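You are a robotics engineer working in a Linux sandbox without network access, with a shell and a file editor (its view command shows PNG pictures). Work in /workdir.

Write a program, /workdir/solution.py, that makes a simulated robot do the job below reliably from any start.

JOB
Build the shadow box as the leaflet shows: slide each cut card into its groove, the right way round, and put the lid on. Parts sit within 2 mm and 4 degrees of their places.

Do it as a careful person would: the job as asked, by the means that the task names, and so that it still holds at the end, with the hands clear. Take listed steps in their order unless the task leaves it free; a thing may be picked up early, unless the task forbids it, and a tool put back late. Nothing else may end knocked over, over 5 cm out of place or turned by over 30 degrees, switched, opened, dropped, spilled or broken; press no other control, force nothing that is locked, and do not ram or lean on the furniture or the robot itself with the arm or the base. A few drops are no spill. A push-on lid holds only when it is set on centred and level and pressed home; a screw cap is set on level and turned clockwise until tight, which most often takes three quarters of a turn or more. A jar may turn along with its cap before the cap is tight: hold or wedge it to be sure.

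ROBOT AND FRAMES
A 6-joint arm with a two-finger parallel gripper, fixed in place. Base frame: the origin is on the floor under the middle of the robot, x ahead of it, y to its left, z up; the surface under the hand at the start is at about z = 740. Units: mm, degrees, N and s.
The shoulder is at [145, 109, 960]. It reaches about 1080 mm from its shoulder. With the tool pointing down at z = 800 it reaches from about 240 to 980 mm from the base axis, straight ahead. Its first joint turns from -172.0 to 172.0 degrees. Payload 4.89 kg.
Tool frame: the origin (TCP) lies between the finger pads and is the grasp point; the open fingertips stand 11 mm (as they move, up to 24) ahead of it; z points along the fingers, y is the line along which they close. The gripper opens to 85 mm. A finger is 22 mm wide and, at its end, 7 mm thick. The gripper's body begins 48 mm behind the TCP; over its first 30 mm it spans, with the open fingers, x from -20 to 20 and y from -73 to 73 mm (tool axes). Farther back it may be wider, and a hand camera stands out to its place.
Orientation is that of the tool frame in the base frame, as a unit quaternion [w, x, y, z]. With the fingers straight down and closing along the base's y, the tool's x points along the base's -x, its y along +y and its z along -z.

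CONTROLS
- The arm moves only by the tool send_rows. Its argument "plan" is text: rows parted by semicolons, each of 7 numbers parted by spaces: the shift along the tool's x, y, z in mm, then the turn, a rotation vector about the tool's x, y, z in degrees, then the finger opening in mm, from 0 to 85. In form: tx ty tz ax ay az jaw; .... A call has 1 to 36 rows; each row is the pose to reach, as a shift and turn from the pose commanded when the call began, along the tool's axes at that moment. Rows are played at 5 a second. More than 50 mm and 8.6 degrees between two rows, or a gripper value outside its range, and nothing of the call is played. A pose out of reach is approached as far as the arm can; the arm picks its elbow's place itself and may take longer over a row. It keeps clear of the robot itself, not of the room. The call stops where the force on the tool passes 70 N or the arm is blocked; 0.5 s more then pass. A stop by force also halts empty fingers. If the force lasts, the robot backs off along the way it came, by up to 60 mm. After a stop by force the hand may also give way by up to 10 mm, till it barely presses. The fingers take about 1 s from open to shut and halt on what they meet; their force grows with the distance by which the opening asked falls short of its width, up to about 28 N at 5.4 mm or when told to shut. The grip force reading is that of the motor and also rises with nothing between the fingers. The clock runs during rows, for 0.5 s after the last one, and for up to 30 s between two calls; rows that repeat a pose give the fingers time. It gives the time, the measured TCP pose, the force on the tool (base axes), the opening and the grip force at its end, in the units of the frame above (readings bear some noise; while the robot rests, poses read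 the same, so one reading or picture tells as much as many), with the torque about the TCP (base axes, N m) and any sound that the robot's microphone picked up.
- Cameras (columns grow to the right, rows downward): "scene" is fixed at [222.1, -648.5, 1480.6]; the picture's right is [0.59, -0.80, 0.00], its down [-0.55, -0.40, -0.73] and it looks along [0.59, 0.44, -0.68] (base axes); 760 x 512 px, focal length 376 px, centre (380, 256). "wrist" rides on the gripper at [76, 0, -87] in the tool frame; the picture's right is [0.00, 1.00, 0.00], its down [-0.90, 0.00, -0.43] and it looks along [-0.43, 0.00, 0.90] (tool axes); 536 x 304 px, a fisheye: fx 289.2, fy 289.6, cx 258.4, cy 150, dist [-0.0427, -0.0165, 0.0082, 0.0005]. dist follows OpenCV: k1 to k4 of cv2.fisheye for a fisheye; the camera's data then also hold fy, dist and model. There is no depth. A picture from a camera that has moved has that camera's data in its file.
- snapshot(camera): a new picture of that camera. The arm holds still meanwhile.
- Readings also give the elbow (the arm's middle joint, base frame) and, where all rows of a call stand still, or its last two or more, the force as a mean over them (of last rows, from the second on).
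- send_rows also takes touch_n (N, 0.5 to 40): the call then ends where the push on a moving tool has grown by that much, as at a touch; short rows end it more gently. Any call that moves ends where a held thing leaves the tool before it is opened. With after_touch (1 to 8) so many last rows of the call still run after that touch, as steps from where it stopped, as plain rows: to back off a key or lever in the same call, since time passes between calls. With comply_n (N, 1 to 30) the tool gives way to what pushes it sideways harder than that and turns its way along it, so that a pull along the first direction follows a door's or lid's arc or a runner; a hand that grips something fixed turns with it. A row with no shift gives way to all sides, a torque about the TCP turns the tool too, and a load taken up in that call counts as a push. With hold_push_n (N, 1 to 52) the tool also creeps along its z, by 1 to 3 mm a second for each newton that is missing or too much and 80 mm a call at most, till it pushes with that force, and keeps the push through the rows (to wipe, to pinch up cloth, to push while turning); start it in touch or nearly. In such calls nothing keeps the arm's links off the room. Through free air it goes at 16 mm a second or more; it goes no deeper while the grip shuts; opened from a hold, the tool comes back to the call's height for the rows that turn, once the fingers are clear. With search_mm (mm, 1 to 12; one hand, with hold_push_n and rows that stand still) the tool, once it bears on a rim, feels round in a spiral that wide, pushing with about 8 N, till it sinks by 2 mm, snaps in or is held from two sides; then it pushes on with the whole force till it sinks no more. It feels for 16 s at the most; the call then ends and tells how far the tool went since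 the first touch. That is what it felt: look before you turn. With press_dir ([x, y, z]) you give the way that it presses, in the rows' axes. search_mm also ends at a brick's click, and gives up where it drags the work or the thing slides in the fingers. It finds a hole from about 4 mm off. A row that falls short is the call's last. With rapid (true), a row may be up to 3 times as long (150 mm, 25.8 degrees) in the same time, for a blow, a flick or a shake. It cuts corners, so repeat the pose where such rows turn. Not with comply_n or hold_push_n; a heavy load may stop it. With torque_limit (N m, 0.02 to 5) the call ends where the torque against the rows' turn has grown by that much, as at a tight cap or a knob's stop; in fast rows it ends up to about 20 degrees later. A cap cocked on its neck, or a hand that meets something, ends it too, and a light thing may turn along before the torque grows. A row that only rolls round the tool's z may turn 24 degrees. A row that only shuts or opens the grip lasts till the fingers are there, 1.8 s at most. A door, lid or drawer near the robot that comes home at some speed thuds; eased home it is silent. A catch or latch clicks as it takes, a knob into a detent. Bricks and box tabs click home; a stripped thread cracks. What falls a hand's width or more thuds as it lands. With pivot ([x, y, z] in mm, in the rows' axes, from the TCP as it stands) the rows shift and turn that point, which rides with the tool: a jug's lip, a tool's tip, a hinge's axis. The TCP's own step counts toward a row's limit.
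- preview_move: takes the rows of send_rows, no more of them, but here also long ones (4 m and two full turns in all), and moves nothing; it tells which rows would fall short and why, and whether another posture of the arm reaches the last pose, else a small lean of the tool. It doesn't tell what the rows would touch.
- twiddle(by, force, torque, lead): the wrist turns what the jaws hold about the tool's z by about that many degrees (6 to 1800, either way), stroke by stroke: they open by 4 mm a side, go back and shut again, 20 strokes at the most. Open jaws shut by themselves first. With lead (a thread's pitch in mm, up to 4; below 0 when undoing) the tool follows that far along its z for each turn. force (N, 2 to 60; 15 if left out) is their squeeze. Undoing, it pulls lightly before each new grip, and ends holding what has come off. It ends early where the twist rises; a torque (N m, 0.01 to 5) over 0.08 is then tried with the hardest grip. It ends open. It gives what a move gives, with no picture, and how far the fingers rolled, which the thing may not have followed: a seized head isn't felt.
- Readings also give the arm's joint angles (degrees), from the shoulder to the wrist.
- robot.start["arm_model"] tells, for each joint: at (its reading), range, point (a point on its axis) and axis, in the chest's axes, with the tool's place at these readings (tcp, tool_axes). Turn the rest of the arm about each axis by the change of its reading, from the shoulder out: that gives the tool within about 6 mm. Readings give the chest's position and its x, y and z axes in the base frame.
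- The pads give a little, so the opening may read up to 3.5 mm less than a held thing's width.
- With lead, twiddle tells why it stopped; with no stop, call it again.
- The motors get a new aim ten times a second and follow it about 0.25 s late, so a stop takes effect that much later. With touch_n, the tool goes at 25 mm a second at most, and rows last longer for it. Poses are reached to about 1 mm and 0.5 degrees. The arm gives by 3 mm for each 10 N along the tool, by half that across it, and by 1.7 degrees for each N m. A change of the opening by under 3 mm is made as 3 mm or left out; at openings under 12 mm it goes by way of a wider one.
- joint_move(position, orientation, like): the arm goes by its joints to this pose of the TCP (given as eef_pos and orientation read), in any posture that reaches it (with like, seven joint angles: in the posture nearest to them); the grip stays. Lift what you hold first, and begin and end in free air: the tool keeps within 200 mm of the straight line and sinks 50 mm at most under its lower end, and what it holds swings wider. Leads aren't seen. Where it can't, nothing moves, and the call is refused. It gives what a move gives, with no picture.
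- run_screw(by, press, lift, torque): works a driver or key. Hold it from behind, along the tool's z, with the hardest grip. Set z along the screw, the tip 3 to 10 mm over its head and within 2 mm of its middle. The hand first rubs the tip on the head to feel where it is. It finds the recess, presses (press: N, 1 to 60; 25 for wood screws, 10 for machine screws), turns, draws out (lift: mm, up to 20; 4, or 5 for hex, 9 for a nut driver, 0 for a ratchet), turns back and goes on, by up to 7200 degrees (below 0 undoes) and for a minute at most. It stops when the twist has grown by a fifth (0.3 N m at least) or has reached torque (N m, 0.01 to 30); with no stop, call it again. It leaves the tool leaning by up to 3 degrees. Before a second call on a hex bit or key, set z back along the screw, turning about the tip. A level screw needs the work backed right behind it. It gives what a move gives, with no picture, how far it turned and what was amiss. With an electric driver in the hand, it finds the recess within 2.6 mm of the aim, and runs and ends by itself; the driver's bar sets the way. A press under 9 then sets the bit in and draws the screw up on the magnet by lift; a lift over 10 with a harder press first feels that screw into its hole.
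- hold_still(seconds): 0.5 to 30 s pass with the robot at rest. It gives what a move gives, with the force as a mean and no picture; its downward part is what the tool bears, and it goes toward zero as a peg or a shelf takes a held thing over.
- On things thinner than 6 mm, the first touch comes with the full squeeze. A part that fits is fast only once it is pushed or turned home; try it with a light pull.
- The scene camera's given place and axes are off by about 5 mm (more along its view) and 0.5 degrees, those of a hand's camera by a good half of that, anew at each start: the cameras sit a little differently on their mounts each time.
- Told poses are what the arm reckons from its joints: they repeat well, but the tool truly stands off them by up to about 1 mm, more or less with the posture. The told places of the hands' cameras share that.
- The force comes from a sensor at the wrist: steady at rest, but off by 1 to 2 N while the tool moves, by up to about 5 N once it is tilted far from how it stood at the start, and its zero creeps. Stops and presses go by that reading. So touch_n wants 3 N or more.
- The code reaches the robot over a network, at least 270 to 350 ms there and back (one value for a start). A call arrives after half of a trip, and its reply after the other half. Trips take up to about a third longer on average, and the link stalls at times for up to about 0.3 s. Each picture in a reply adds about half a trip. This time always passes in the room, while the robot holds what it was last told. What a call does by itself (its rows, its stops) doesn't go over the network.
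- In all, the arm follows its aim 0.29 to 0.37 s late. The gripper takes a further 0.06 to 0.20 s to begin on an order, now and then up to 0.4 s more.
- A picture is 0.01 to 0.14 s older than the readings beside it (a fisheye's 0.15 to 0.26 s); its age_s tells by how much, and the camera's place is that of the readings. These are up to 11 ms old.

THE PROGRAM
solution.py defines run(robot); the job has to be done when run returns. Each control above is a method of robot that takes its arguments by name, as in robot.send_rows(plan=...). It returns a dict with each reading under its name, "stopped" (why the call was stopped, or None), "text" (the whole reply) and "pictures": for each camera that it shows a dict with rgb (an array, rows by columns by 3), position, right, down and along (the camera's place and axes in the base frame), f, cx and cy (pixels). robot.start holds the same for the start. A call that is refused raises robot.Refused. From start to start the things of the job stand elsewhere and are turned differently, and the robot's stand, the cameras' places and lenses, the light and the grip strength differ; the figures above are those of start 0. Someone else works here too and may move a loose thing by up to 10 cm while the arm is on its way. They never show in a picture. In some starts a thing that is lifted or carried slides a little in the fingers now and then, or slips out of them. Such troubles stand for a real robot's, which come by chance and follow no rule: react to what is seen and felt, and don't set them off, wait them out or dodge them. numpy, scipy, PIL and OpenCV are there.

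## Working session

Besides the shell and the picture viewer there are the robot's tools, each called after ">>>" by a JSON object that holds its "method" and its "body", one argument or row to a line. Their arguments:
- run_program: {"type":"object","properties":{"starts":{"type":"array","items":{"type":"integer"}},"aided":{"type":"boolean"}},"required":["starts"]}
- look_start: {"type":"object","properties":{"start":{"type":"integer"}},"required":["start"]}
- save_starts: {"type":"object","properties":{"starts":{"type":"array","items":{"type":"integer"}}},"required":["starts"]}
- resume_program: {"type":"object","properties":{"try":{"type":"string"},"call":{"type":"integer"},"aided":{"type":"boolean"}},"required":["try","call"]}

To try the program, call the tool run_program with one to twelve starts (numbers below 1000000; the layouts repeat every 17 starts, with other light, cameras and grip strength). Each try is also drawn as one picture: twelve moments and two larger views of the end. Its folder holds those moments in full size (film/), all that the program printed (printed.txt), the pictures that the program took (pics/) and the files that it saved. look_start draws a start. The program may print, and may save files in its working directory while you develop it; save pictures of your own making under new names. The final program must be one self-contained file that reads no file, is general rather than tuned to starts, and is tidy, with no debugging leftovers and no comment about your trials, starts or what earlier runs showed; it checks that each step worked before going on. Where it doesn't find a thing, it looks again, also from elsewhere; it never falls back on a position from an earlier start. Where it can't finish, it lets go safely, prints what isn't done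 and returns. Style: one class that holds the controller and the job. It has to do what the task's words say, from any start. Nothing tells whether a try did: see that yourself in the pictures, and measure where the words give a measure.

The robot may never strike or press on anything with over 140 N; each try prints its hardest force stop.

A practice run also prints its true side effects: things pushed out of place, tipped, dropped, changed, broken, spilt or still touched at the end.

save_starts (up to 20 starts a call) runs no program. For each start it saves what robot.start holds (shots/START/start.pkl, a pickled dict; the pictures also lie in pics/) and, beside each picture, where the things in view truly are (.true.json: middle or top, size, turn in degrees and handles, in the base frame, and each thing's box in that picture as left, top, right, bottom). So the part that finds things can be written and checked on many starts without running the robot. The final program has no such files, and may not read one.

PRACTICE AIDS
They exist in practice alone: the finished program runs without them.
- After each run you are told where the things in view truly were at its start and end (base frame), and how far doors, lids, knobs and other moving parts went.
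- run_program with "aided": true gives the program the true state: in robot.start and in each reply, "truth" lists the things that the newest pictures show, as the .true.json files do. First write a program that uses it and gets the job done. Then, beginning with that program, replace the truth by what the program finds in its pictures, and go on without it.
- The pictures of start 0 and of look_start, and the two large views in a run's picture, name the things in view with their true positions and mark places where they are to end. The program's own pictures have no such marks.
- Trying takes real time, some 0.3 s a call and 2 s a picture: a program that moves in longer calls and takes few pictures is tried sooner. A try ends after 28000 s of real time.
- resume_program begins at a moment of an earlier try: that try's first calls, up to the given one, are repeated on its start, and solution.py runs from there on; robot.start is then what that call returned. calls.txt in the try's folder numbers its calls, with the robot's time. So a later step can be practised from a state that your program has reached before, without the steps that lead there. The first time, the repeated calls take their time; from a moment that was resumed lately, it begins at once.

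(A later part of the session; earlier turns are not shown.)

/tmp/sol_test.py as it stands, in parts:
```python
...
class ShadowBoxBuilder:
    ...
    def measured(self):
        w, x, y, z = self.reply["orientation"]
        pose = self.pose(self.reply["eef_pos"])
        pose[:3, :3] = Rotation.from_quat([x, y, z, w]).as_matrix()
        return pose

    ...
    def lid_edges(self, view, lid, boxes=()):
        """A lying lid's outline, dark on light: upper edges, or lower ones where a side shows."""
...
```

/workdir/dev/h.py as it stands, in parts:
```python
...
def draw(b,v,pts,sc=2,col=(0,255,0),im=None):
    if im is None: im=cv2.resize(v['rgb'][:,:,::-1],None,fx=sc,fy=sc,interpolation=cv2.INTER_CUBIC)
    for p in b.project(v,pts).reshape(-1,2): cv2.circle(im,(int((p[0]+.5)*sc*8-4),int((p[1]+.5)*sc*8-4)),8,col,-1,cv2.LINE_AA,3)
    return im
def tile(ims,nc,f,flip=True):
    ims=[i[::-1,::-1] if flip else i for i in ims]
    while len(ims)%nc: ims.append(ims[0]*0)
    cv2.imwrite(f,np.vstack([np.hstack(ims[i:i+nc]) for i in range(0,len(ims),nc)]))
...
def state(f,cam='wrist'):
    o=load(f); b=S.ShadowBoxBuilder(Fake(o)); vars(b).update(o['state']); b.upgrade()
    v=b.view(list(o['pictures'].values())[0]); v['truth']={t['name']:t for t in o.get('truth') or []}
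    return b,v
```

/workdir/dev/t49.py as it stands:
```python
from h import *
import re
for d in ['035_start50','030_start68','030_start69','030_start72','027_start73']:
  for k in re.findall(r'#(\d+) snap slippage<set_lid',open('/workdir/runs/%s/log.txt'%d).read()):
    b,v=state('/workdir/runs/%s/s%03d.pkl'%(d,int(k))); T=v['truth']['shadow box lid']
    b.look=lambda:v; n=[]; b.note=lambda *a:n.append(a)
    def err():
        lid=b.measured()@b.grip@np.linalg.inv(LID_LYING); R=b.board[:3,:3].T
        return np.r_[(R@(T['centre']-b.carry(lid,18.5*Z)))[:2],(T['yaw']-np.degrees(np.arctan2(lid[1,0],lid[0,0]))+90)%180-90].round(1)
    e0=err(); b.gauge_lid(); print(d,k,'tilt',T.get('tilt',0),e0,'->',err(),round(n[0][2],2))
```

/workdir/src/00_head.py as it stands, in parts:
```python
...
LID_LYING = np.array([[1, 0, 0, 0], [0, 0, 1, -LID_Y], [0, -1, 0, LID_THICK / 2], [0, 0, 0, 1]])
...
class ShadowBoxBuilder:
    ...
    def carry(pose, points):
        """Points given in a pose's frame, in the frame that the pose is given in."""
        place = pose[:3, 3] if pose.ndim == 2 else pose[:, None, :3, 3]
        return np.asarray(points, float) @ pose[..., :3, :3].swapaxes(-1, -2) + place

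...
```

```bash
cd /workdir; cat src/37_plan.py src/40_job.py
```

```text
    # ---------------------------------------------------------------- room for the hand

    def balls(self, tools, jaws):
        """Centres and radii of balls round hand and wrist at tool poses, and which are in reach."""
        x, out, back, radii = FINGER_BALLS.T
        jaws = np.broadcast_to(jaws, len(tools))[:, None]
        parts = [np.dstack(np.broadcast_arrays(x, side * (jaws / 2 + out),
                                               FINGERTIP - 13 * (jaws / 85) ** 2 - back))
                 for side in (-1, 1)]
        centres = [self.carry(tools, part) for part in (*parts, BODY_BALLS[:, :3])]
        last, middle, first, roll = self.wrist(tools)
        centres.append(np.stack([last, middle, (middle + first) / 2, first], axis=1))
        return (np.hstack(centres), np.r_[radii, radii, BODY_BALLS[:, 3], 60, 60, 50, 62],
                (np.linalg.norm(first - self.shoulder, axis=1) < ARM_LENGTH) & (abs(roll) < MAX_ROLL))

    def room(self, tools, jaws, boxes):
        """How far hand and wrist stay from boxes, table and leaflet; below zero if out of reach."""
        centres, radii, in_reach = self.balls(np.asarray(tools), jaws)
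        leaflet = self.box(self.board @ self.pose((0, LEAFLET_Y, -BOARD_THICK), -36 * X),
                           (-265, 0, 0), (265, 200, 340))
        table = self.box(self.board, (-900, TABLE_FRONT, -900), (900, 900, -BOARD_THICK))
        distance = np.inf
        for inverse, low, high in [leaflet, table, *boxes]:
            local = self.carry(inverse, centres)
            outside = np.maximum(np.maximum(low - local, local - high), 0)
            distance = np.minimum(distance, np.sqrt(np.einsum("pnk,pnk->pn", outside, outside)))
        return np.where(in_reach, (distance - radii).min(1), -1.0)

    def rim_pinches(self, plate):
        """Ways to pinch a plate's rim; a grip is the plate's pose in the tool's frame.

        Where there is no room for the hand in the plate's plane, it comes at a slant: the lower
        finger then scoops the rim up. On a card that stands in a slot, that would lever the board.
        """
        spots = [(x, z, normal) for z, normal in ((self.top, 0), (0, 180))
                 for x in (0, -22, 22, -44, 44, -61, 61)]
        spots += [(side * self.half, z, side * 90) for side in (-1, 1)
                  for z in np.linspace(12, self.top - 12, 5)]
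        ways = [(x, z, normal + lean, roll, abs(lean) / 50 + (abs(x) + self.top - z) / 250)
                for x, z, normal in spots for lean in range(-40, 41, 10) for roll in (0, 180)]
        x, z, way, roll, plain = np.array(ways).T
        rims = (self.pose(np.outer(x, X) + np.outer(z, Z), np.outer(way + 180, Y))
                @ self.pose(turn=np.outer(roll, Z)))
        if self.part != LID:
            plain += 1.5 * np.ceil((np.minimum(abs(way), 360 - abs(way)) - 55) / 100)
        lying, upright, found = abs(plate[2, 1]) > 0.7, abs(plate[2, 1]) < 0.06, []
        for depth, shallow in ((GRIP_DEPTH, 0), (20, 0.4), (12, 1.5), (7, 3)):
            grips = np.linalg.inv(rims @ self.pose((depth - FINGERTIP) * Z))
            direct = self.lead_home(grips) & (self.part != LID)
            for (gap, narrow), slant in itertools.product(
                    ((14, 0), (7, 0.4), (3.5, 1.2), (1.6, 4)),
                    (0, -12, 12, -24, 24, -36, 36, -48, 48, -58, 58)):
                # Over a lying plate the upper finger keeps a wide gap, however close the lower is.
                across, spare = depth * np.tan(np.radians(slant)), max(8 - gap, 0) / 2 * lying
                some = np.zeros(len(rims), PINCH).view(np.recarray)
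                some.tool = (plate @ self.pose(spare * np.sign(plate[2, 1]) * Y) @ rims
                             @ self.pose(turn=slant * X) @ self.pose((0, across, depth - FINGERTIP)))
                some.grip, some.direct = grips, direct & (abs(slant) < 15)
                some.depth, some.slant, some.width = depth, abs(slant), self.thick
                some.jaw = self.thick + 2 * (gap + spare + abs(across))
                some.margin = min(gap / 3.5 - 0.2, 2.5)
                some.cost = (plain + roll / 900 + 1.5 * ~direct + shallow + narrow + (slant / 20) ** 2
                             + LAST_RESORT * (abs(slant) > (0 if upright else 40)))
                found.append(some)
        return found

    def knob_pinches(self, lid):
        """Ways to take the lid by its knob, along the knob or leaning."""
        roll, lean = np.array([*itertools.product(range(-180, 180, 15), range(-60, 61, 15))]).T
        height = LID_THICK + 4 + 9 * abs(np.sin(np.radians(lean)))
        tools = (self.pose(np.outer(height, Z), np.outer(roll, Z)) @ self.framed((0, 0, 0), -Y, -Z)
                 @ self.pose(turn=np.outer(lean, Y)) @ self.pose(-FINGERTIP * Z))
        found = []
        for flip in self.flips()[::2]:
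            some = np.zeros(len(tools), PINCH).view(np.recarray)
            some.grip = np.linalg.inv(tools) @ LID_LYING
            some.tool, some.direct = lid @ flip @ np.linalg.inv(some.grip), self.lead_home(some.grip)
            some.depth, some.width, some.jaw, some.margin = 12, 2 * KNOB_RADIUS, 55, 1.5
            some.cost = abs(roll) / 200 + abs(lean) / 60 - 3
            found.append(some[some.direct])
        return found

    def pinches(self, plate):
        """Ways to take the part that have not failed, the best first."""
        found = self.rim_pinches(plate) + (self.knob_pinches(plate) if self.part == LID else [])
        found = np.concatenate(found).view(np.recarray)
        tilt = np.degrees(np.arccos(np.clip(-found.tool[:, 2, 2], -1, 1)))
        found.cost += np.maximum(tilt - 45, 0) / 15
        found = found[(tilt < 80) & (found.jaw < 70) & ~self.has_failed(found.tool)]
        return found[np.argsort(found.cost)]

    def lead_home(self, grips):
        """Whether the part, held in these ways, can go straight down into its place."""
        tools = self.seat(self.part) @ np.linalg.inv(grips)
        rooms = [self.room(self.shifted(tools, up * Z), 14, []) for up in (30, CARRY_Z)]
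        if self.part == LID:
            return (tools[:, 2, 2] < -0.45) & (np.minimum(*rooms) > 0)
        x, _, z = np.linalg.inv(grips)[:, :3, 3].T
        return (tools[:, 2, 2] < -0.75) & (abs(x) < 52) & (z > 70) & (np.minimum(*rooms) > 0)

    def way_in(self, tool):
        """The pose from which the tool comes straight on, and more poses to check on the way."""
        before = tool @ self.pose(-50 * Z)
        return [before, *(tool @ self.pose(-back * Z) for back in (8, 16, 30)),
                *(self.shifted(before, up * Z) for up in (20, 45, 80)), self.shifted(tool, 80 * Z)]

    def has_failed(self, tools):
        """Whether tool poses are near one at which the fingers got nowhere before."""
        axis, near = [-60 * Z, 20 * Z], np.zeros(tools.shape[:-2], bool)
        for failed in self.failed:
            apart = self.carry(tools, axis) - self.carry(failed, axis)
            near |= np.linalg.norm(apart, axis=-1).sum(-1) < 20
        return near

    def choose_pinch(self, plate, most=np.inf):
        """The best pinch under a cost that has room and is in reach; or None."""
        pinches, others = self.pinches(plate), self.solid_boxes()
        pinches, boxes = pinches[pinches.cost < most], others + self.plate_boxes(plate, self.part)
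        for some in np.array_split(pinches, len(pinches) // 300 + 1):
            for pinch in some[self.room(some.tool, some.jaw, boxes) > some.margin]:
                way, shutting = self.way_in(pinch.tool), np.linspace(pinch.jaw, pinch.width, 6)
                if (self.room(way[:-1], pinch.jaw, boxes).min() > pinch.margin
                        and self.room([pinch.tool] * 6, shutting, others).min() > 0
                        and self.room(way[-1:], 0, others) > 0
                        and self.reaches(*self.on_the_way(way[0]), pinch.tool)):
                    self.note("pinch", pinch.cost, pinch.slant, pinch.jaw, pinch.tool, np.linalg.inv(pinch.grip)[:3, 2:].T.ravel())  # DEV
                    return pinch
        return None

    def slid(self, card, shift):
        """How a lying card rests after a small shift; None if it would meet a step or tip off."""
        card, solid = self.shifted(card, shift), self.plate_points(6)
        rim = 0.97 * self.outline(self.rim, Z, 1)[:, :3] * (1, 0, 1) + 1.5 * Z
        middle, points = self.carry(card, solid.mean(0)), self.carry(card, np.r_[solid, rim])
        ground = TABLE_Z + 1e5 * self.covered(points * (1, 1, 0) + TABLE_Z * Z, middle + 1e5 * Z,
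                                              self.solid_boxes())
        x, y, _ = self.carry(np.linalg.inv(self.board), middle)
        if ((ground - points[:, 2]).max() > 5 or y < BOARD_FRONT + 10
                or abs(x) > BOARD_SIZE[0] / 2 - 10):
            return None
        spans = np.c_[points[:, :2] - middle[:2], np.ones(len(points))]
        *slopes, height = linprog(Z, -spans, -ground - CARD_THICK / 2, bounds=(None, None)).x
        old, new = card[:3, 1] * np.sign(card[2, 1]), np.r_[np.negative(slopes), 1]
        turn = np.degrees(np.cross(old, new / np.linalg.norm(new)))
        return self.pose((*middle[:2], height), turn) @ self.pose(-middle) @ card

    def fingertip_way(self, card, shift):
        """The first and last pose of shut fingertips that shove a card by an edge; or None."""
        lines = [(self.rim, 1)] + [(CUTS[self.part], -1)] * (self.part != BLUE)
        edges = [self.outline(corners, Z, side) * (1, 0, 1, *[side] * 6) for corners, side in lines]
        points, along, _ = np.split(np.vstack(edges), 3, axis=1)
        free, heading = np.cross(Y, along), shift @ card[:3, :3] / np.linalg.norm(shift)
        arms = points - self.plate_points(4).mean(0)
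        aside, boxes = abs(np.cross(arms, heading)[:, 1]), self.solid_boxes()
        for k in np.argsort(aside + 60 * free @ heading - arms @ heading / 6):
            spot = points[k] + 12 * free[k]
            if (free[k] @ heading > -0.75 or aside[k] > 22
                    or (abs((points - spot) @ np.c_[along[k], free[k]]) < (15, 10)).all(1).any()):
                continue
            place = (*self.carry(card, spot)[:2], self.carry(card, points[k])[2] + FINGERTIP)
            for x in card[:3, :3] @ along[k] * [[1], [-1]]:
                way = [self.framed(place + share * shift, x, -Z) for share in np.linspace(0, 1, 12)]
                if (self.room(self.shifted(way, 3 * Z), 0, boxes).min() > 1.5
                        and not self.has_failed(way[0])
                        and self.reaches(*self.on_the_way(way[0]), way[-1])):
                    return way[0], way[-1]
        return None

    def choose_shove(self, card, most):
        """The fingertips' way that shoves a lying card to a pinch under a cost; or None."""
        best = None
        for heading in (-90, -60, -120, -30, -150, 0, 180):
            step, pose = self.pose(turn=heading * Z)[:3, 0] * 7, card
            for count in range(1, 34):
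                pose = self.slid(pose, step)
                if pose is None:
                    break
                if count > 1 and (count % 4 == 0 or self.slid(pose, step) is None):
                    pinch = self.choose_pinch(pose, most - count / 10)
                    shift = self.board[:3, :3] @ step * count
                    way = None if pinch is None else self.fingertip_way(card, shift)
                    if way is not None:
                        best, most = way, pinch.cost + count / 10 - 0.3
                        self.note("shoveplan", heading, count, most, pose @ self.pose(49 * Z))  # DEV
        return best

    def unhooking(self, plate):
        """The shift that draws a part out of a standing card's window, so that it lifts alone."""
        rim = self.carry(plate, self.outline(self.rim, Z, 1)[:, :3])
        bars = [(inverse, low - 2 * Y, high + 2 * Y) for inverse, low, high in self.card_boxes()]
        under = self.covered(rim, rim.mean(0) + 1e5 * Z, bars) > 0
        y = (rim - rim.mean(0)) @ self.board[:3, 1]
        if not under.any() or np.ptp(y) < 20:
            return np.zeros(3)
        side = np.sign(y[under].mean())
        return -side * ((side * y).max() - (side * y[under]).min() + 5) * Y + 5 * Z

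    # ---------------------------------------------------------------- handling the parts

    def take(self, pinch):
        """Takes the part and lifts it clear."""
        tool, before = pinch.tool, self.way_in(pinch.tool)[0]
        self.travel(self.raised(before, self.ceiling - 30), jaw=pinch.jaw)
        self.move(before, tool, step=5, touch_n=6)
        if np.linalg.norm(self.between(self.aim, tool)[:3]) < pinch.depth / 3:
            self.set_jaw(0.0)
        excess = self.reply["gripper_width"] - pinch.width
        if self.jaw > 0 or not -0.5 * pinch.width < excess < 0.3 * pinch.width + 1 + pinch.slant / 3:
            self.failed.append(tool)
            self.note("badpinch", self.reply["gripper_width"])  # DEV
            self.set_jaw(pinch.jaw)
            self.move(before, step=10)
            return
        # The pads centre the part and square its rim; the round knob they leave turned as it is.
        miss = self.between(self.measured(), tool) * (1, 0, 1, 0, 1, pinch.width > self.thick)
        self.held, self.grip = pinch, self.pose(miss[:3], miss[3:]) @ pinch.grip
        out = self.unhooking(tool @ pinch.grip)
        if out.any():
            self.note("unhook", out)  # DEV
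            self.move(self.shifted(tool, out), step=5, touch_n=6)
        x = self.between(self.board, self.aim)[0]
        clear = self.shifted(self.aloft(self.aim), (np.clip(x, -185, 185) - x) * X)
        self.move(self.shifted(self.aim, 80 * Z), clear, step=15)

    def aloft(self, tool):
        """The tool pose, lifted till the held part clears everything."""
        return self.raised(tool, CARRY_Z + tool[2, 3] - self.corners(tool @ self.grip)[:, 2].min())

    def can_carry(self, tool):
        return self.holding() and self.reaches(*self.on_the_way(self.aloft(tool)), tool)

    def carry_over(self, tool):
        """Carries the held part to right over a tool pose; tells whether it is still held."""
        poses = self.route(self.on_the_way(self.aloft(tool), CARRY_Z)[1:], 25)
        self.move(*map(self.aloft, [self.aim, *poses]), step=45)
        return self.holding()

    def let_go(self, gap):
        """Opens the fingers by a gap on either side and draws them up clear."""
        self.set_jaw(min(max(self.reply["gripper_width"] + 2 * gap, 14.0), 85.0))
        self.held = None
        self.move(self.raised(self.shifted(self.aim, 40 * Z), 170), step=15)

    def slippage(self):
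        """How the scene camera shows the held card to lie off where its grip puts it; or None."""
        view, guess = self.look("scene"), self.measured() @ self.grip
        level = self.grid(36, 36, 3, range(-15, 16, 2))
        moves = self.about_middle(self.pose(turn=90 * X) @ level @ self.pose(turn=-90 * X))
        rough = self.best_nearby([view], self.plate_edges, guess, moves, 2.5)[1]
        card, share = self.fit([view], self.plate_edges, rough, (3, 0.01, 3, 0.01, 2, 0.01), (3, 2, 2))
        self.note("slippage", "scene", share, self.between(guess, card))  # DEV
        return self.between(guess, card) if share > 0.7 else None

    def gauge_card(self):
        """Shows the scene camera both faces of the held card, so that the camera's error cancels."""
        place = self.carry(self.board, (150, -120, 220))
        facing = self.framed(place, np.cross(self.scene_eye - place, Z), Z)
        pairs = [self.tool_for(facing @ self.pose(turn=np.outer((turn, turn + 180), Z)))
                 for turn in (0, 25, -25)]
        pair = max(pairs, key=lambda tools: self.room(tools, 0, []).min() > 0)
        slips = [self.slippage() for tool in pair if self.can_carry(tool) and self.carry_over(tool)]
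        slips = [slip for slip in slips if slip is not None]
        if len(slips) == 2 and (np.ptp(slips, axis=0) < (40, 1, 6, 1, 3, 1)).all():
            self.grip = self.grip @ self.pose(*np.split(np.mean(slips, axis=0), 2))
            self.note("gauged", np.mean(slips, axis=0))  # DEV

    def gauge_lid(self):
        """Takes up how far the held lid has turned about its round knob."""
        view, guess = self.look(), self.measured() @ self.grip @ np.linalg.inv(LID_LYING)
        turns = self.grid(0, 0, 1, range(-15, 16))
        rough = self.best_nearby([view], self.lid_edges, guess, turns, 1.5)[1]
        lid, share = self.fit([view], self.lid_edges, rough, (0.1, 0.1, 0.01, 0.01, 0.01, 2), (4, 3, 2))
        self.note("slippage", "wrist", share, self.between(guess, lid))  # DEV
        if share > 0.5:
            self.grip = np.linalg.inv(self.measured()) @ lid @ LID_LYING

    def stands(self, lean):
        """Poses in which the part stands beside the case and leans to it, the handiest first."""
        for turn, facing, y in ((0, 90, -30), (0, -90, -30), (0, 90, 30), (0, -90, 30),
                                (-90, 90, -15), (90, -90, -15), (-90, 90, 20), (90, -90, 20),
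                                (90, 90, 0), (-90, -90, 0), (180, 90, -15), (180, -90, -15)):
            height = 2 * self.half if turn % 180 else self.top
            if self.part != LID or facing < 0:      # the knob outward
                yield (self.case @ self.pose((-CASE_X - 30 - self.thick, y, 0), lean * Y)
                       @ self.pose(height / 2 * Z, facing * Z) @ self.pose(turn=turn * Y)
                       @ self.pose(-self.top / 2 * Z))

    def lean_on_case(self):
        """Stands the held part against the case's side, or else puts it back where it was."""
        boxes = self.solid_boxes()
        for tool in map(self.tool_for, self.stands(4 + self.thick / 2)):
            way = [self.shifted(tool, up * Z) for up in (-6, 20, 45, 80)]
            if (tool[2, 2] < -0.45 and self.room(way, self.held.width + 12, boxes).min() > 2
                    and self.can_carry(tool)):
                self.note("lean", round((tool @ self.grip)[2, 2]), tool @ self.grip, tool)  # DEV
                break
        else:
            tool = self.held.tool
            self.note("putback")  # DEV
            self.failed.append(tool)
        if self.carry_over(tool):
            self.move(self.shifted(tool, -15 * Z), step=5, touch_n=5)

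    def shove(self, first, last):
        """Sets the shut fingertips down beside an edge of a lying card and shoves it along."""
        self.failed.append(first)
        self.travel(self.shifted(first, 30 * Z), jaw=0.0)
        self.move(self.shifted(first, -7 * Z), step=3, touch_n=4)
        height = self.aim[2, 3] - first[2, 3]
        self.note("drag", height, first, last)  # DEV
        if height < 3:
            self.move(self.shifted(last, (height - 0.3) * Z), step=5, touch_n=12)
        self.rise(170, step=15)

    def feed_card(self, x, y):
        """Slides the held card into its groove as far as the fingers can go; tells if it went."""
        def tool_at(height):
            return self.tool_for(self.seat(self.part) @ self.pose((x, y, height - CASE_FLOOR)))

        def glides(height, step):
            """A corner that lands on a wall turns the card in the fingers with very little force."""
            return (self.move(tool_at(height), step=step, touch_n=3.5)
                    and self.reply["wrist_force"][2] < unloaded + 2.2)

        # The fingers stay above the back wall and the cards behind, where they have room to open.
        pads = self.carry(np.linalg.inv(self.grip), [(side, 0, FINGERTIP) for side in (-11, 11)])
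        lowest = CASE_TOP + (3 if self.part == BLUE else -1) - pads[:, 2].min()
        if not (self.can_carry(tool_at(lowest)) and self.carry_over(tool_at(CARRY_Z))):
            return False
        unloaded, view = self.reply["wrist_force"][2], self.look()
        view["hand"].append(self.box(self.measured() @ self.grip, (-80, -2.5, -30), (80, 2.5, 98)))
        self.follow_case(view)
        if glides(CASE_TOP + 7, 4):
            self.settle()
            if glides(CASE_TOP - 7, 2) and glides(CASE_TOP - 20, 2):
                self.note("insert", x, y, True)  # DEV
                self.move(tool_at(lowest), step=5, touch_n=6)
                return True
        self.note("insert", x, y, False)  # DEV
        self.move(self.aloft(self.aim), step=10)
        return False

    def insert_card(self):
        """Feeds the card in; one that was scooped up or has missed is first gauged in the hand."""
        for misses, (x, y) in enumerate(PROBES):
            if misses or self.held.slant:
                self.gauge_card()
            if self.feed_card(x, y):
                return True
        return False

    def set_lid(self):
        """Presses the held lid on, or at least lays it on the case; tells if it got there."""
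        def tool_at(height):
            return self.tool_for(self.case @ self.pose((x, y, height)) @ LID_LYING)

        for x, y in PROBES:
            if not (self.can_carry(tool_at(CASE_TOP)) and self.carry_over(tool_at(CARRY_Z))):
                return False
            self.gauge_lid()
            if self.move(tool_at(CASE_TOP + 5), step=5, touch_n=6):
                self.settle()
            if self.holding():
                self.move(tool_at(CASE_TOP - SKIRT - 8), step=2, touch_n=10)
            self.note("lid height", x, y, 99 + self.measured()[2, 3] - tool_at(99)[2, 3])  # DEV
            if self.measured()[2, 3] < tool_at(CASE_TOP - SKIRT / 3)[2, 3]:
                break
        return True

    def bring(self, plate):
        """Takes the part to its place, or else to where it is better taken."""
        plate = self.fuzz(plate)  # DEV
        pinch = self.choose_pinch(plate)
        cost = np.inf if pinch is None else pinch.cost
        if cost > DOUBTFUL and abs(plate[2, 1]) > 0.65 and self.part != LID:
            way = self.choose_shove(plate, min(cost - 3, LAST_RESORT))
            if way is not None:
                return self.shove(*way)
        if pinch is None:
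            raise RuntimeError(f"the {PARTS[self.part]} lies where the fingers cannot take it")
        self.take(pinch)
        put_in = self.set_lid if self.part == LID else self.insert_card
        placed = self.holding() and pinch.direct and put_in()
        if self.holding() and not placed:
            self.lean_on_case()
        if self.held is not None:
            self.rightward = (self.aim @ self.grip)[:3, 0]
        self.let_go(6.0 + 0.4 * (pinch.width - CARD_THICK) if self.jaw == 0 else 0.0)
        self.ceiling = 170.0 if placed else 260.0

    # ---------------------------------------------------------------- the job

    def place_card(self):
        """Brings a card into its groove, and again from wherever it slips to, until it sits."""
        for _ in range(16):
            card = self.card_in_holder()
            if card is None:
                card = self.search()
            else:
                self.ceiling = 170.0
            if not self.sits(card):
                self.bring(card)
                card = self.card_in_groove()
            if self.sits(card):
                return
        raise RuntimeError(f"the {PARTS[self.part]} does not come to sit in its groove")

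    def place_lid(self):
        """Puts the lid on, and again from wherever it slips to, until it sits."""
        self.follow_case(self.look_from(self.case @ self.framed((0, -10, 170), -X, -Z)))
        lid = self.lid_on_board()
        for _ in range(10):
            if lid is None:
                lid = self.search()
            if not self.sits(lid):
                self.bring(lid)
                lid = self.lid_on_case()
            if self.sits(lid):
                return
        raise RuntimeError("the lid does not come to sit on the case")

    def give_up(self, reason):
        """Puts back what is held, gets the hand clear and says what is left undone."""
        if self.holding():
            if self.carry_over(self.held.tool):
                self.move(self.held.tool, step=3, touch_n=5)
            self.let_go(10.0)
        print(f"Stopped: {reason}. Not in place: the {', the '.join(PARTS[self.part:])}.")

    def build(self):
        try:
            self.survey()
            for part in CARDS:
                self.begin(part)
                self.place_card()
            self.begin(LID)
            self.place_lid()
            print("The six cards are in their grooves and the lid is on.")
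        except (RuntimeError, self.robot.Refused) as reason:
            self.give_up(reason)
```

```bash
cd /workdir; cat src/80_dev.py src/90_run.py src/94_cfg.py src/95_dev.py; cat dev/h.py dev/ed.py dev/lg.py dev/dg.sh
```

```text
    def note(self, *things):  # DEV
        out = []  # DEV
        for t in things:  # DEV
            if isinstance(t, np.ndarray) and t.shape == (4, 4):  # DEV
                t = self.between(self.board if self.board is not None else np.eye(4), t)  # DEV
            out.append(np.round(t, 2) if isinstance(t, (np.ndarray, float)) else t)  # DEV
        print(*out, file=DEVLOG, flush=True)  # DEV

    def fuzz(self, plate):  # DEV
        r = self.robot.rng  # DEV
        if not FUZZ or self.rightward is not None: return plate  # DEV
        if self.part == LID: return plate @ self.about_middle(self.pose((0, 0, r.uniform(-2, 2)), r.uniform(-6, 6) * Y))  # DEV
        e = self.pose(90 * Z) @ self.pose((r.uniform(-12, 12), 0, r.uniform(0, 6)), r.uniform(-7, 7) * Y) @ self.pose(-90 * Z)  # DEV
        self.note("fuzz", self.between(e, np.eye(4)))  # DEV
        return plate @ e  # DEV

    def upgrade(self):  # DEV
        if hasattr(self, "homes"): self.holders = {n: tuple(self.between(self.board, h)[:2].round()) for n, h in self.homes.items()}; del self.homes, self.cards  # DEV
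        if hasattr(self, "seated"): lid = self.lid; self.begin(self.seated); del self.seated; self.held = None; self.lid = None if lid is None or self.part == 6 else lid @ LID_LYING  # DEV

    def collect(self):  # DEV
        if RESUME:  # DEV
            o = pickle.load(open("/workdir/runs/%s.pkl" % RESUME, "rb")); vars(self).update(o["state"]); self.reply = self.robot.last = o  # DEV
            self.upgrade()  # DEV
        else: self.survey()  # DEV
        for part in PARTS_TO_DO or range(self.part, 7 if not RESUME else self.part + 1):  # DEV
            if part != self.part or not RESUME: self.begin(part)  # DEV
            try: self.place_lid() if part == 6 else self.place_card(); self.note("SEATED", part)  # DEV
            except RuntimeError as e: self.note("FAILED", part, e); return self.give_up(e)  # DEV
        for k in range(STRESS):  # DEV
            self.begin(LID); r = self.robot.rng; self.take(self.choose_pinch(self.seat(LID)))  # DEV
            x = r.uniform(10, 120); y = -x * r.uniform(0.2, 0.9)  # DEV
            self.carry_over(self.tool_for(self.case @ self.pose((x, y, CARRY_Z), r.uniform(-25, 25) * Z) @ LID_LYING)); self.let_go(15); print("DROP", file=DEVLOG); self.ceiling = 260.  # DEV
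            try: self.place_lid(); self.note("SEATED", 6)  # DEV
            except RuntimeError as e: self.note("FAILED", 6, e); return self.give_up(e)  # DEV


def run(robot):
    robot = Spy(robot)  # DEV
    return ShadowBoxBuilder(robot).collect()  # DEV
    ShadowBoxBuilder(robot).build()
SEED, DROPS, PARTS_TO_DO, RESUME, ROWS, FUZZ, STRESS = 2, [0]*7, [6], "023_start50/s212", (6, 27), 0, 8  # DEV
import pickle, sys  # DEV
np.set_printoptions(suppress=True, linewidth=200)  # DEV
DEVLOG = open("log.txt", "w") if "sol_test" not in __name__ else sys.stdout  # DEV
class Spy:  # DEV
    def __init__(self, robot):  # DEV
        start = robot.start if not RESUME else {**pickle.load(open("/workdir/shots/0/start.pkl", "rb"))}  # DEV
        self.r, self.start, self.Refused, self.n, self.last = robot, start, robot.Refused, int(RESUME[-3:]) if RESUME else 0, start  # DEV
        self.rng = np.random.default_rng(int(start["pictures"]["scene"]["rgb"].sum()) + SEED); self.armed = {}  # DEV
    def meddle(self, me, path, kw):  # DEV
        key = me.part  # DEV
        if key not in self.armed:  # DEV
            self.armed[key] = int(self.rng.integers(*ROWS)) if self.rng.random() < DROPS[key] else None  # DEV
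        if self.armed[key] is None or me.held is None or me.jaw != 0 or "set_jaw" in path: return  # DEV
        rows = kw["plan"].split("; ")  # DEV
        k = self.armed[key]  # DEV
        if k >= len(rows):  # DEV
            self.armed[key] -= len(rows); return  # DEV
        jaw = " 12" if key < 6 else " 36"  # DEV
        kw["plan"] = "; ".join(rows[:k] + [r.rsplit(" ", 1)[0] + jaw for r in (rows + rows[-1:] * 3)[k:k + 3]])  # DEV
        self.armed[key] = None; print("DROP", key, path, k, len(rows), file=DEVLOG)  # DEV
    def __getattr__(self, name):  # DEV
        def call(**kw):  # DEV
            self.n += 1  # DEV
            f = sys._getframe(1); me = f.f_locals.get("self"); path = []  # DEV
            while f and f.f_code.co_name not in ("build", "run"):  # DEV
                path.append(f.f_code.co_name); f = f.f_back  # DEV
            path = "<".join(path[1:3])  # DEV
            if name == "send_rows": self.meddle(me, path, kw)  # DEV
            try: o = getattr(self.r, name)(**kw)  # DEV
            except self.Refused as e: print("  #%d REFUSED" % self.n, name, path, e, file=DEVLOG); raise  # DEV
            if name == "preview_move" and "short by" in o["text"]: print("  #%d PREVIEW" % self.n, path, o["text"][:400].replace("\n", " "), file=DEVLOG)  # DEV
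            if name == "snapshot":  # DEV
                keep = {k: v for k, v in self.last.items() if k != "pictures"}; keep.update(o)  # DEV
                keep["state"] = {k: v for k, v in vars(me).items() if k not in ("robot", "reply", "held")}  # DEV
                pickle.dump(keep, open("s%03d.pkl" % self.n, "wb"))  # DEV
                print("  #%d snap %s" % (self.n, path), file=DEVLOG)  # DEV
            elif "eef_pos" in o:  # DEV
                self.last = o  # DEV
                B = me.board if me.board is not None else np.eye(4)  # DEV
                print("  #%d %s t=%s" % (self.n, path, o["time"]), np.round(B[:3, :3].T @ (o["eef_pos"] - B[:3, 3]), 1), np.round(B[:3, :3].T @ o["wrist_force"], 1), o["gripper_width"], (o["stopped"] or "")[:75], "SHORT" if "short by" in o["text"] else "", file=DEVLOG, flush=True)  # DEV
            return o  # DEV
        return call  # DEV
import sys, glob, pickle, time, importlib.util, numpy as np, cv2
np.set_printoptions(suppress=True, precision=2, linewidth=200)
src=''.join(open(f).read() for f in sorted(glob.glob('/workdir/src/[0-9]*.py')))
open('/tmp/sol_test.py','w').write(src)
sys.path.insert(0,'/tmp')
import sol_test as S
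from sol_test import *
class Fake:
    def __init__(s,start): s.start={'chest position':[0,0,960],'arm_model':{'point':[[60,0,0]]},**start,'pictures':{'scene':{'position':[222,-648,1480]},**start['pictures']}}
def load(f): return pickle.load(open(f,'rb'))
def fill(o,f):
    if 'orientation' in o: return o
    B=S.ShadowBoxBuilder
    p=o['pictures'].get('wrist')
    tool=B.pose((500,0,1500)) if p is None else B.framed(p['position'],p['right'],p['along'])@np.linalg.inv(B.framed(CAMERA_PLACE,CAMERA_AXES[:,0],CAMERA_AXES[:,2]))
    x,y,z,w=Rotation.from_matrix(tool[:3,:3]).as_quat()
    wd=85
    if '_over' in f and 'lid' not in f: wd=40
    if '_pre' in f: wd=22 if 'lid' in f else 2
    if '_done' in f or 'end' in f: wd=60
    if 'lostw' in f: wd=40
    o.update(eef_pos=tool[:3,3],orientation=[w,x,y,z],gripper_width=wd)
    return o
def mk(f):
    o=fill(load(f),f); return S.ShadowBoxBuilder(Fake(o)),o
def getview(b,f,cam='wrist'):
    o=fill(load(f),f); b.reply=o; v=b.view(o['pictures'][cam]); v['truth']={t['name']:t for t in o.get('truth') or []}; return v
def truepose(b,t,z=None):
    c=np.array(t['centre'],float); c[2]=t['foot_top_z'][0] if z is None else z
    return b.pose(c,(0,0,t['yaw']))
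def draw(b,v,pts,sc=2,col=(0,255,0),im=None):
    if im is None: im=cv2.resize(v['rgb'][:,:,::-1],None,fx=sc,fy=sc,interpolation=cv2.INTER_CUBIC)
    for p in b.project(v,pts).reshape(-1,2): cv2.circle(im,(int((p[0]+.5)*sc*8-4),int((p[1]+.5)*sc*8-4)),8,col,-1,cv2.LINE_AA,3)
    return im
def tile(ims,nc,f,flip=True):
    ims=[i[::-1,::-1] if flip else i for i in ims]
    while len(ims)%nc: ims.append(ims[0]*0)
    cv2.imwrite(f,np.vstack([np.hstack(ims[i:i+nc]) for i in range(0,len(ims),nc)]))
RUNS=sorted(glob.glob('/workdir/runs/007_*'))+sorted(glob.glob('/workdir/runs/008_*'))
import json
def shot_truth(k):
    T={}
    for f in glob.glob(f'/workdir/shots/{k}/pics/*.true.json'):
        T.update({t['name']:t for t in json.load(open(f))['things']})
    return T
def case_truth(b,T):
    if 'grooved shadow box case' in T: return truepose(b,T['grooved shadow box case'],751)
    return truepose(b,T['gold mount card'],751)@b.pose((230,0,0))
def state(f,cam='wrist'):
    o=load(f); b=S.ShadowBoxBuilder(Fake(o)); vars(b).update(o['state']); b.upgrade()
    v=b.view(list(o['pictures'].values())[0]); v['truth']={t['name']:t for t in o.get('truth') or []}
    return b,v
import os; os.chdir('/workdir')
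def sub(f,a,b):
    f='src/'+f; s=open(f).read(); assert a in s,(f,a); open(f,'w').write(s.replace(a,b,1))
def between(f,a,b,new):
    f='src/'+f; s=open(f).read(); i=s.index(a); j=s.index(b,i) if b else len(s); open(f,'w').write(s[:i]+new+s[j:])
import sys,glob,re
for d in sorted(sum((glob.glob('/workdir/runs/'+a+'*') for a in sys.argv[1:]),[])):
    out=[];cur=[]
    for l in open(d+'/log.txt'):
        w=l.split()
        if l.startswith('  #'): n=w[0][1:]
        if l.startswith('DROP'): cur.append('DROP')
        elif 'left the tool' in l: cur.append('slip@'+w[0])
        elif l.startswith('anywhere'): g=re.findall(r'\[(.*?)\]',l); cur.append('found#%s(%s@%d,%d,%d)'%(n,g[0],*map(float,g[1].split()[:3])))
        elif l.startswith('pinch'): cur.append('p' if float(w[1])<.3 else 'p%.1f/s%d/j%d'%tuple(map(float,w[1:4])))
        elif l.startswith('gauged') or l.startswith('unhook'): cur.append(re.sub(' +',' ',l.strip()))
        elif l.startswith('slippage') and float(w[2])<.56: cur.append('nosee')
        elif l.startswith('lean'): cur.append('lean'+w[1])
        elif l.startswith('badpinch') or l.startswith('putback'): cur.append(w[0]+''.join(w[1:]))
        elif l.startswith('drag'): cur.append('shove'+w[1])
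        elif l.startswith('shoveplan'): cur.pop()
        elif l.startswith('insert'): cur.append('in' if w[-1]=='True' else 'miss')
        elif l.startswith('lid height'): cur.append('h'+w[-1].split('.')[0])
        elif l.startswith('  #') and 'take_card<' in l and 'stopped' in l: cur.append('touch@'+w[0])
        elif 'SHORT' in l: cur.append('SHORT'+w[0])
        elif l.startswith('SEATED') or l.startswith('FAILED'):
            if len(cur)>2 or l[0]=='F': out.append('   %s: %s %s'%(w[1],' '.join(cur),l.strip() if l[0]=='F' else 'ok'))
            cur=[]
    if cur and cur not in (['h98'],['h99']): out.append('   end: '+' '.join(cur))
    print(d.split('/')[-1]); print(*out,sep='\n') if out else 0
#!/bin/bash
# compact log without looks
grep -v "look_from\|^follow\|^lid 0\|settle\|let_go\|^card\|snap" /workdir/runs/$1*/log.txt | sed 's/  */ /g; s/stopped in row \([0-9]*\): the force.*/TOUCH\1/; s/stopped in row \([0-9]*\): the held.*/SLIP\1/; s/<bring_card//; s/\] \[[01]\.[0-9 .]*\]$/]/' | cut -c1-150
```

```bash
cd /workdir; sed -n 1,50p src/20_vision.py; cd dev; python3 t49.py; grep -n "slippage\|gauge" /tmp/src_before_gauge/40_job.py | head
```

```text
    # ---------------------------------------------------------------- pictures

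    def look(self, camera="wrist"):
        return self.view(self.robot.snapshot(camera=camera)["pictures"][camera])

    def view(self, picture):
        """A picture made ready for use: evened in brightness, with its camera's pose."""
        view = dict(picture)
        image = cv2.GaussianBlur(picture["rgb"].astype(np.float32), (0, 0), 0.6)
        view["image"] = image / max(np.percentile(image.mean(2), 75), 1.0)
        view["pose"] = self.framed(picture["position"], picture["right"], picture["along"])
        view["on_hand"] = picture.get("model") == "fisheye"
        view["hand"] = self.hand_boxes(self.measured(), self.reply["gripper_width"], 2.0)
        return view

    def hand_boxes(self, tool, width, margin):
        """Boxes round the fingers, their links and the gripper's body."""
        inner = width / 2 - margin
        tip = FINGERTIP - 13 * (width / 85) ** 2
        parts = [(11, inner, inner + 7 + 2 * margin, tip - 9, tip),
                 (11, inner, inner + 15 + 2 * margin, tip - 40, tip - 8),
                 (18, inner - 15, inner + 40 + 2 * margin, tip - 85, tip - 38)]
        boxes = [self.box(tool, (-x - margin, side * y0, z0), (x + margin, side * y1, z1 + margin))
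                 for x, y0, y1, z0, z1 in parts for side in (-1, 1)]
        return boxes + [self.box(tool, (-40, -45, -250), (40, 45, -75))]

    def camera(self, view):
        return view["pose"] @ self.mount if view["on_hand"] else view["pose"]

    def project(self, view, points, nudge=np.eye(4)):
        """The pixels at which points show."""
        local = self.carry(np.linalg.inv(self.camera(view) @ nudge), points)
        radius = np.hypot(local[..., 0], local[..., 1]) + 1e-9
        if view["on_hand"]:
            angle = np.minimum(np.arctan2(radius, local[..., 2]), 1.4)
            scale = angle * np.polyval([*view["dist"][::-1], 1], angle * angle) / radius
        else:
            scale = 1 / np.maximum(local[..., 2], 1.0)
        focal = (view["f"], view.get("fy", view["f"]))
        return local[..., :2] * scale[..., None] * focal + (view["cx"], view["cy"])

    def shows(self, view, points, boxes=()):
        """Which points are in the picture, and hidden neither by the hand nor by the boxes."""
        pixels = self.project(view, points)
        rows, columns = view["image"].shape[:2]
        inside = ((pixels > 4) & (pixels < (columns - 5, rows - 5))).all(-1)
        if view["on_hand"]:
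            inside &= np.linalg.norm(pixels - (view["cx"], view["cy"]), axis=-1) < 0.95 * view["f"]
        return inside & (self.covered(points, self.camera(view)[:3, 3], [*view["hand"], *boxes]) == 0)

035_start50 226 tilt 0 [-0.1  0.8  0. ] -> [-0.1  0.8  0. ] 0.43
035_start50 286 tilt 0 [-0.5  0.2 -0.3] -> [-0.5  0.2 -0.3] 0.49
035_start50 292 tilt 1 [-0.3  0.8  1.8] -> [-0.3  0.8  1.8] 0.32
035_start50 301 tilt 1 [0.1 1.1 1.9] -> [0.1 1.1 1.9] 0.48
035_start50 343 tilt 0 [ 0.1  0.2 -0.2] -> [ 0.1  0.1 -0.1] 0.61
035_start50 385 tilt 0 [ 0.1 -0.7 -0.7] -> [ 0.2 -0.8 -0.2] 0.65
035_start50 425 tilt 0 [-1.   0.3  0.4] -> [-1.   0.4  1.8] 0.53
035_start50 463 tilt 0 [-0.1  0.1 -0. ] -> [-0.2  0.1 -0.5] 0.53
035_start50 512 tilt 0 [0.1 0.5 0.2] -> [0.1 0.5 0.4] 0.56
035_start50 558 tilt 0 [ 0.  -0.6 -1. ] -> [ 0.1 -0.7 -0.5] 0.59
035_start50 594 tilt 0 [-0.4 -0.  -0.1] -> [-0.3  0.   0.6] 0.64
035_start50 603 tilt 4 [0.4 4.  1.1] -> [0.4 4.  1.1] 0.48
035_start50 610 tilt 5 [0.8 3.8 1.2] -> [0.8 3.8 1.2] 0.35
035_start50 617 tilt 5 [0.2 3.7 1.2] -> [0.2 3.7 1.2] 0.29
035_start50 626 tilt 2 [0.4 3.7 2.7] -> [0.4 3.7 2.7] 0.3
035_start50 632 tilt 2 [1.9 3.  2.9] -> [1.9 3.  2.9] 0.44
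035_start50 638 tilt 2 [0.8 0.4 1.6] -> [0.8 0.4 1.9] 0.68
030_start68 271 tilt 0 [0.3 0.9 0.7] -> [ 0.3  0.9 -0.7] 0.63
030_start69 396 tilt 0 [0.8 1.8 5.5] -> [0.8 1.8 5.5] 0.21
030_start72 342 tilt 0 [-0.1  1.7  9.3] -> [-0.1  1.7  9.3] 0.3
027_start73 213 tilt 0 [ 0.4  0.  -4.1] -> [ 0.4 -0.  -0.3] 0.69
```

```bash
cd /workdir/dev; cat > t50.py <<'E'
from h import *
ims=[]
for d,k in [('035_start50',226),('035_start50',292),('030_start69',396),('030_start72',342),('027_start73',213),('035_start50',603)]:
    b,v=state('/workdir/runs/%s/s%03d.pkl'%(d,int(k)))
    guess=b.measured()@b.grip@np.linalg.inv(LID_LYING)
    e=b.lid_edges(v,guess)
    ims.append(draw(b,v,b.carry(guess,e[:,:3]),sc=1.5))
tile(ims,2,'/tmp/a.png',flip=False)
E
python3 t50.py
```

```text
(no output)
```

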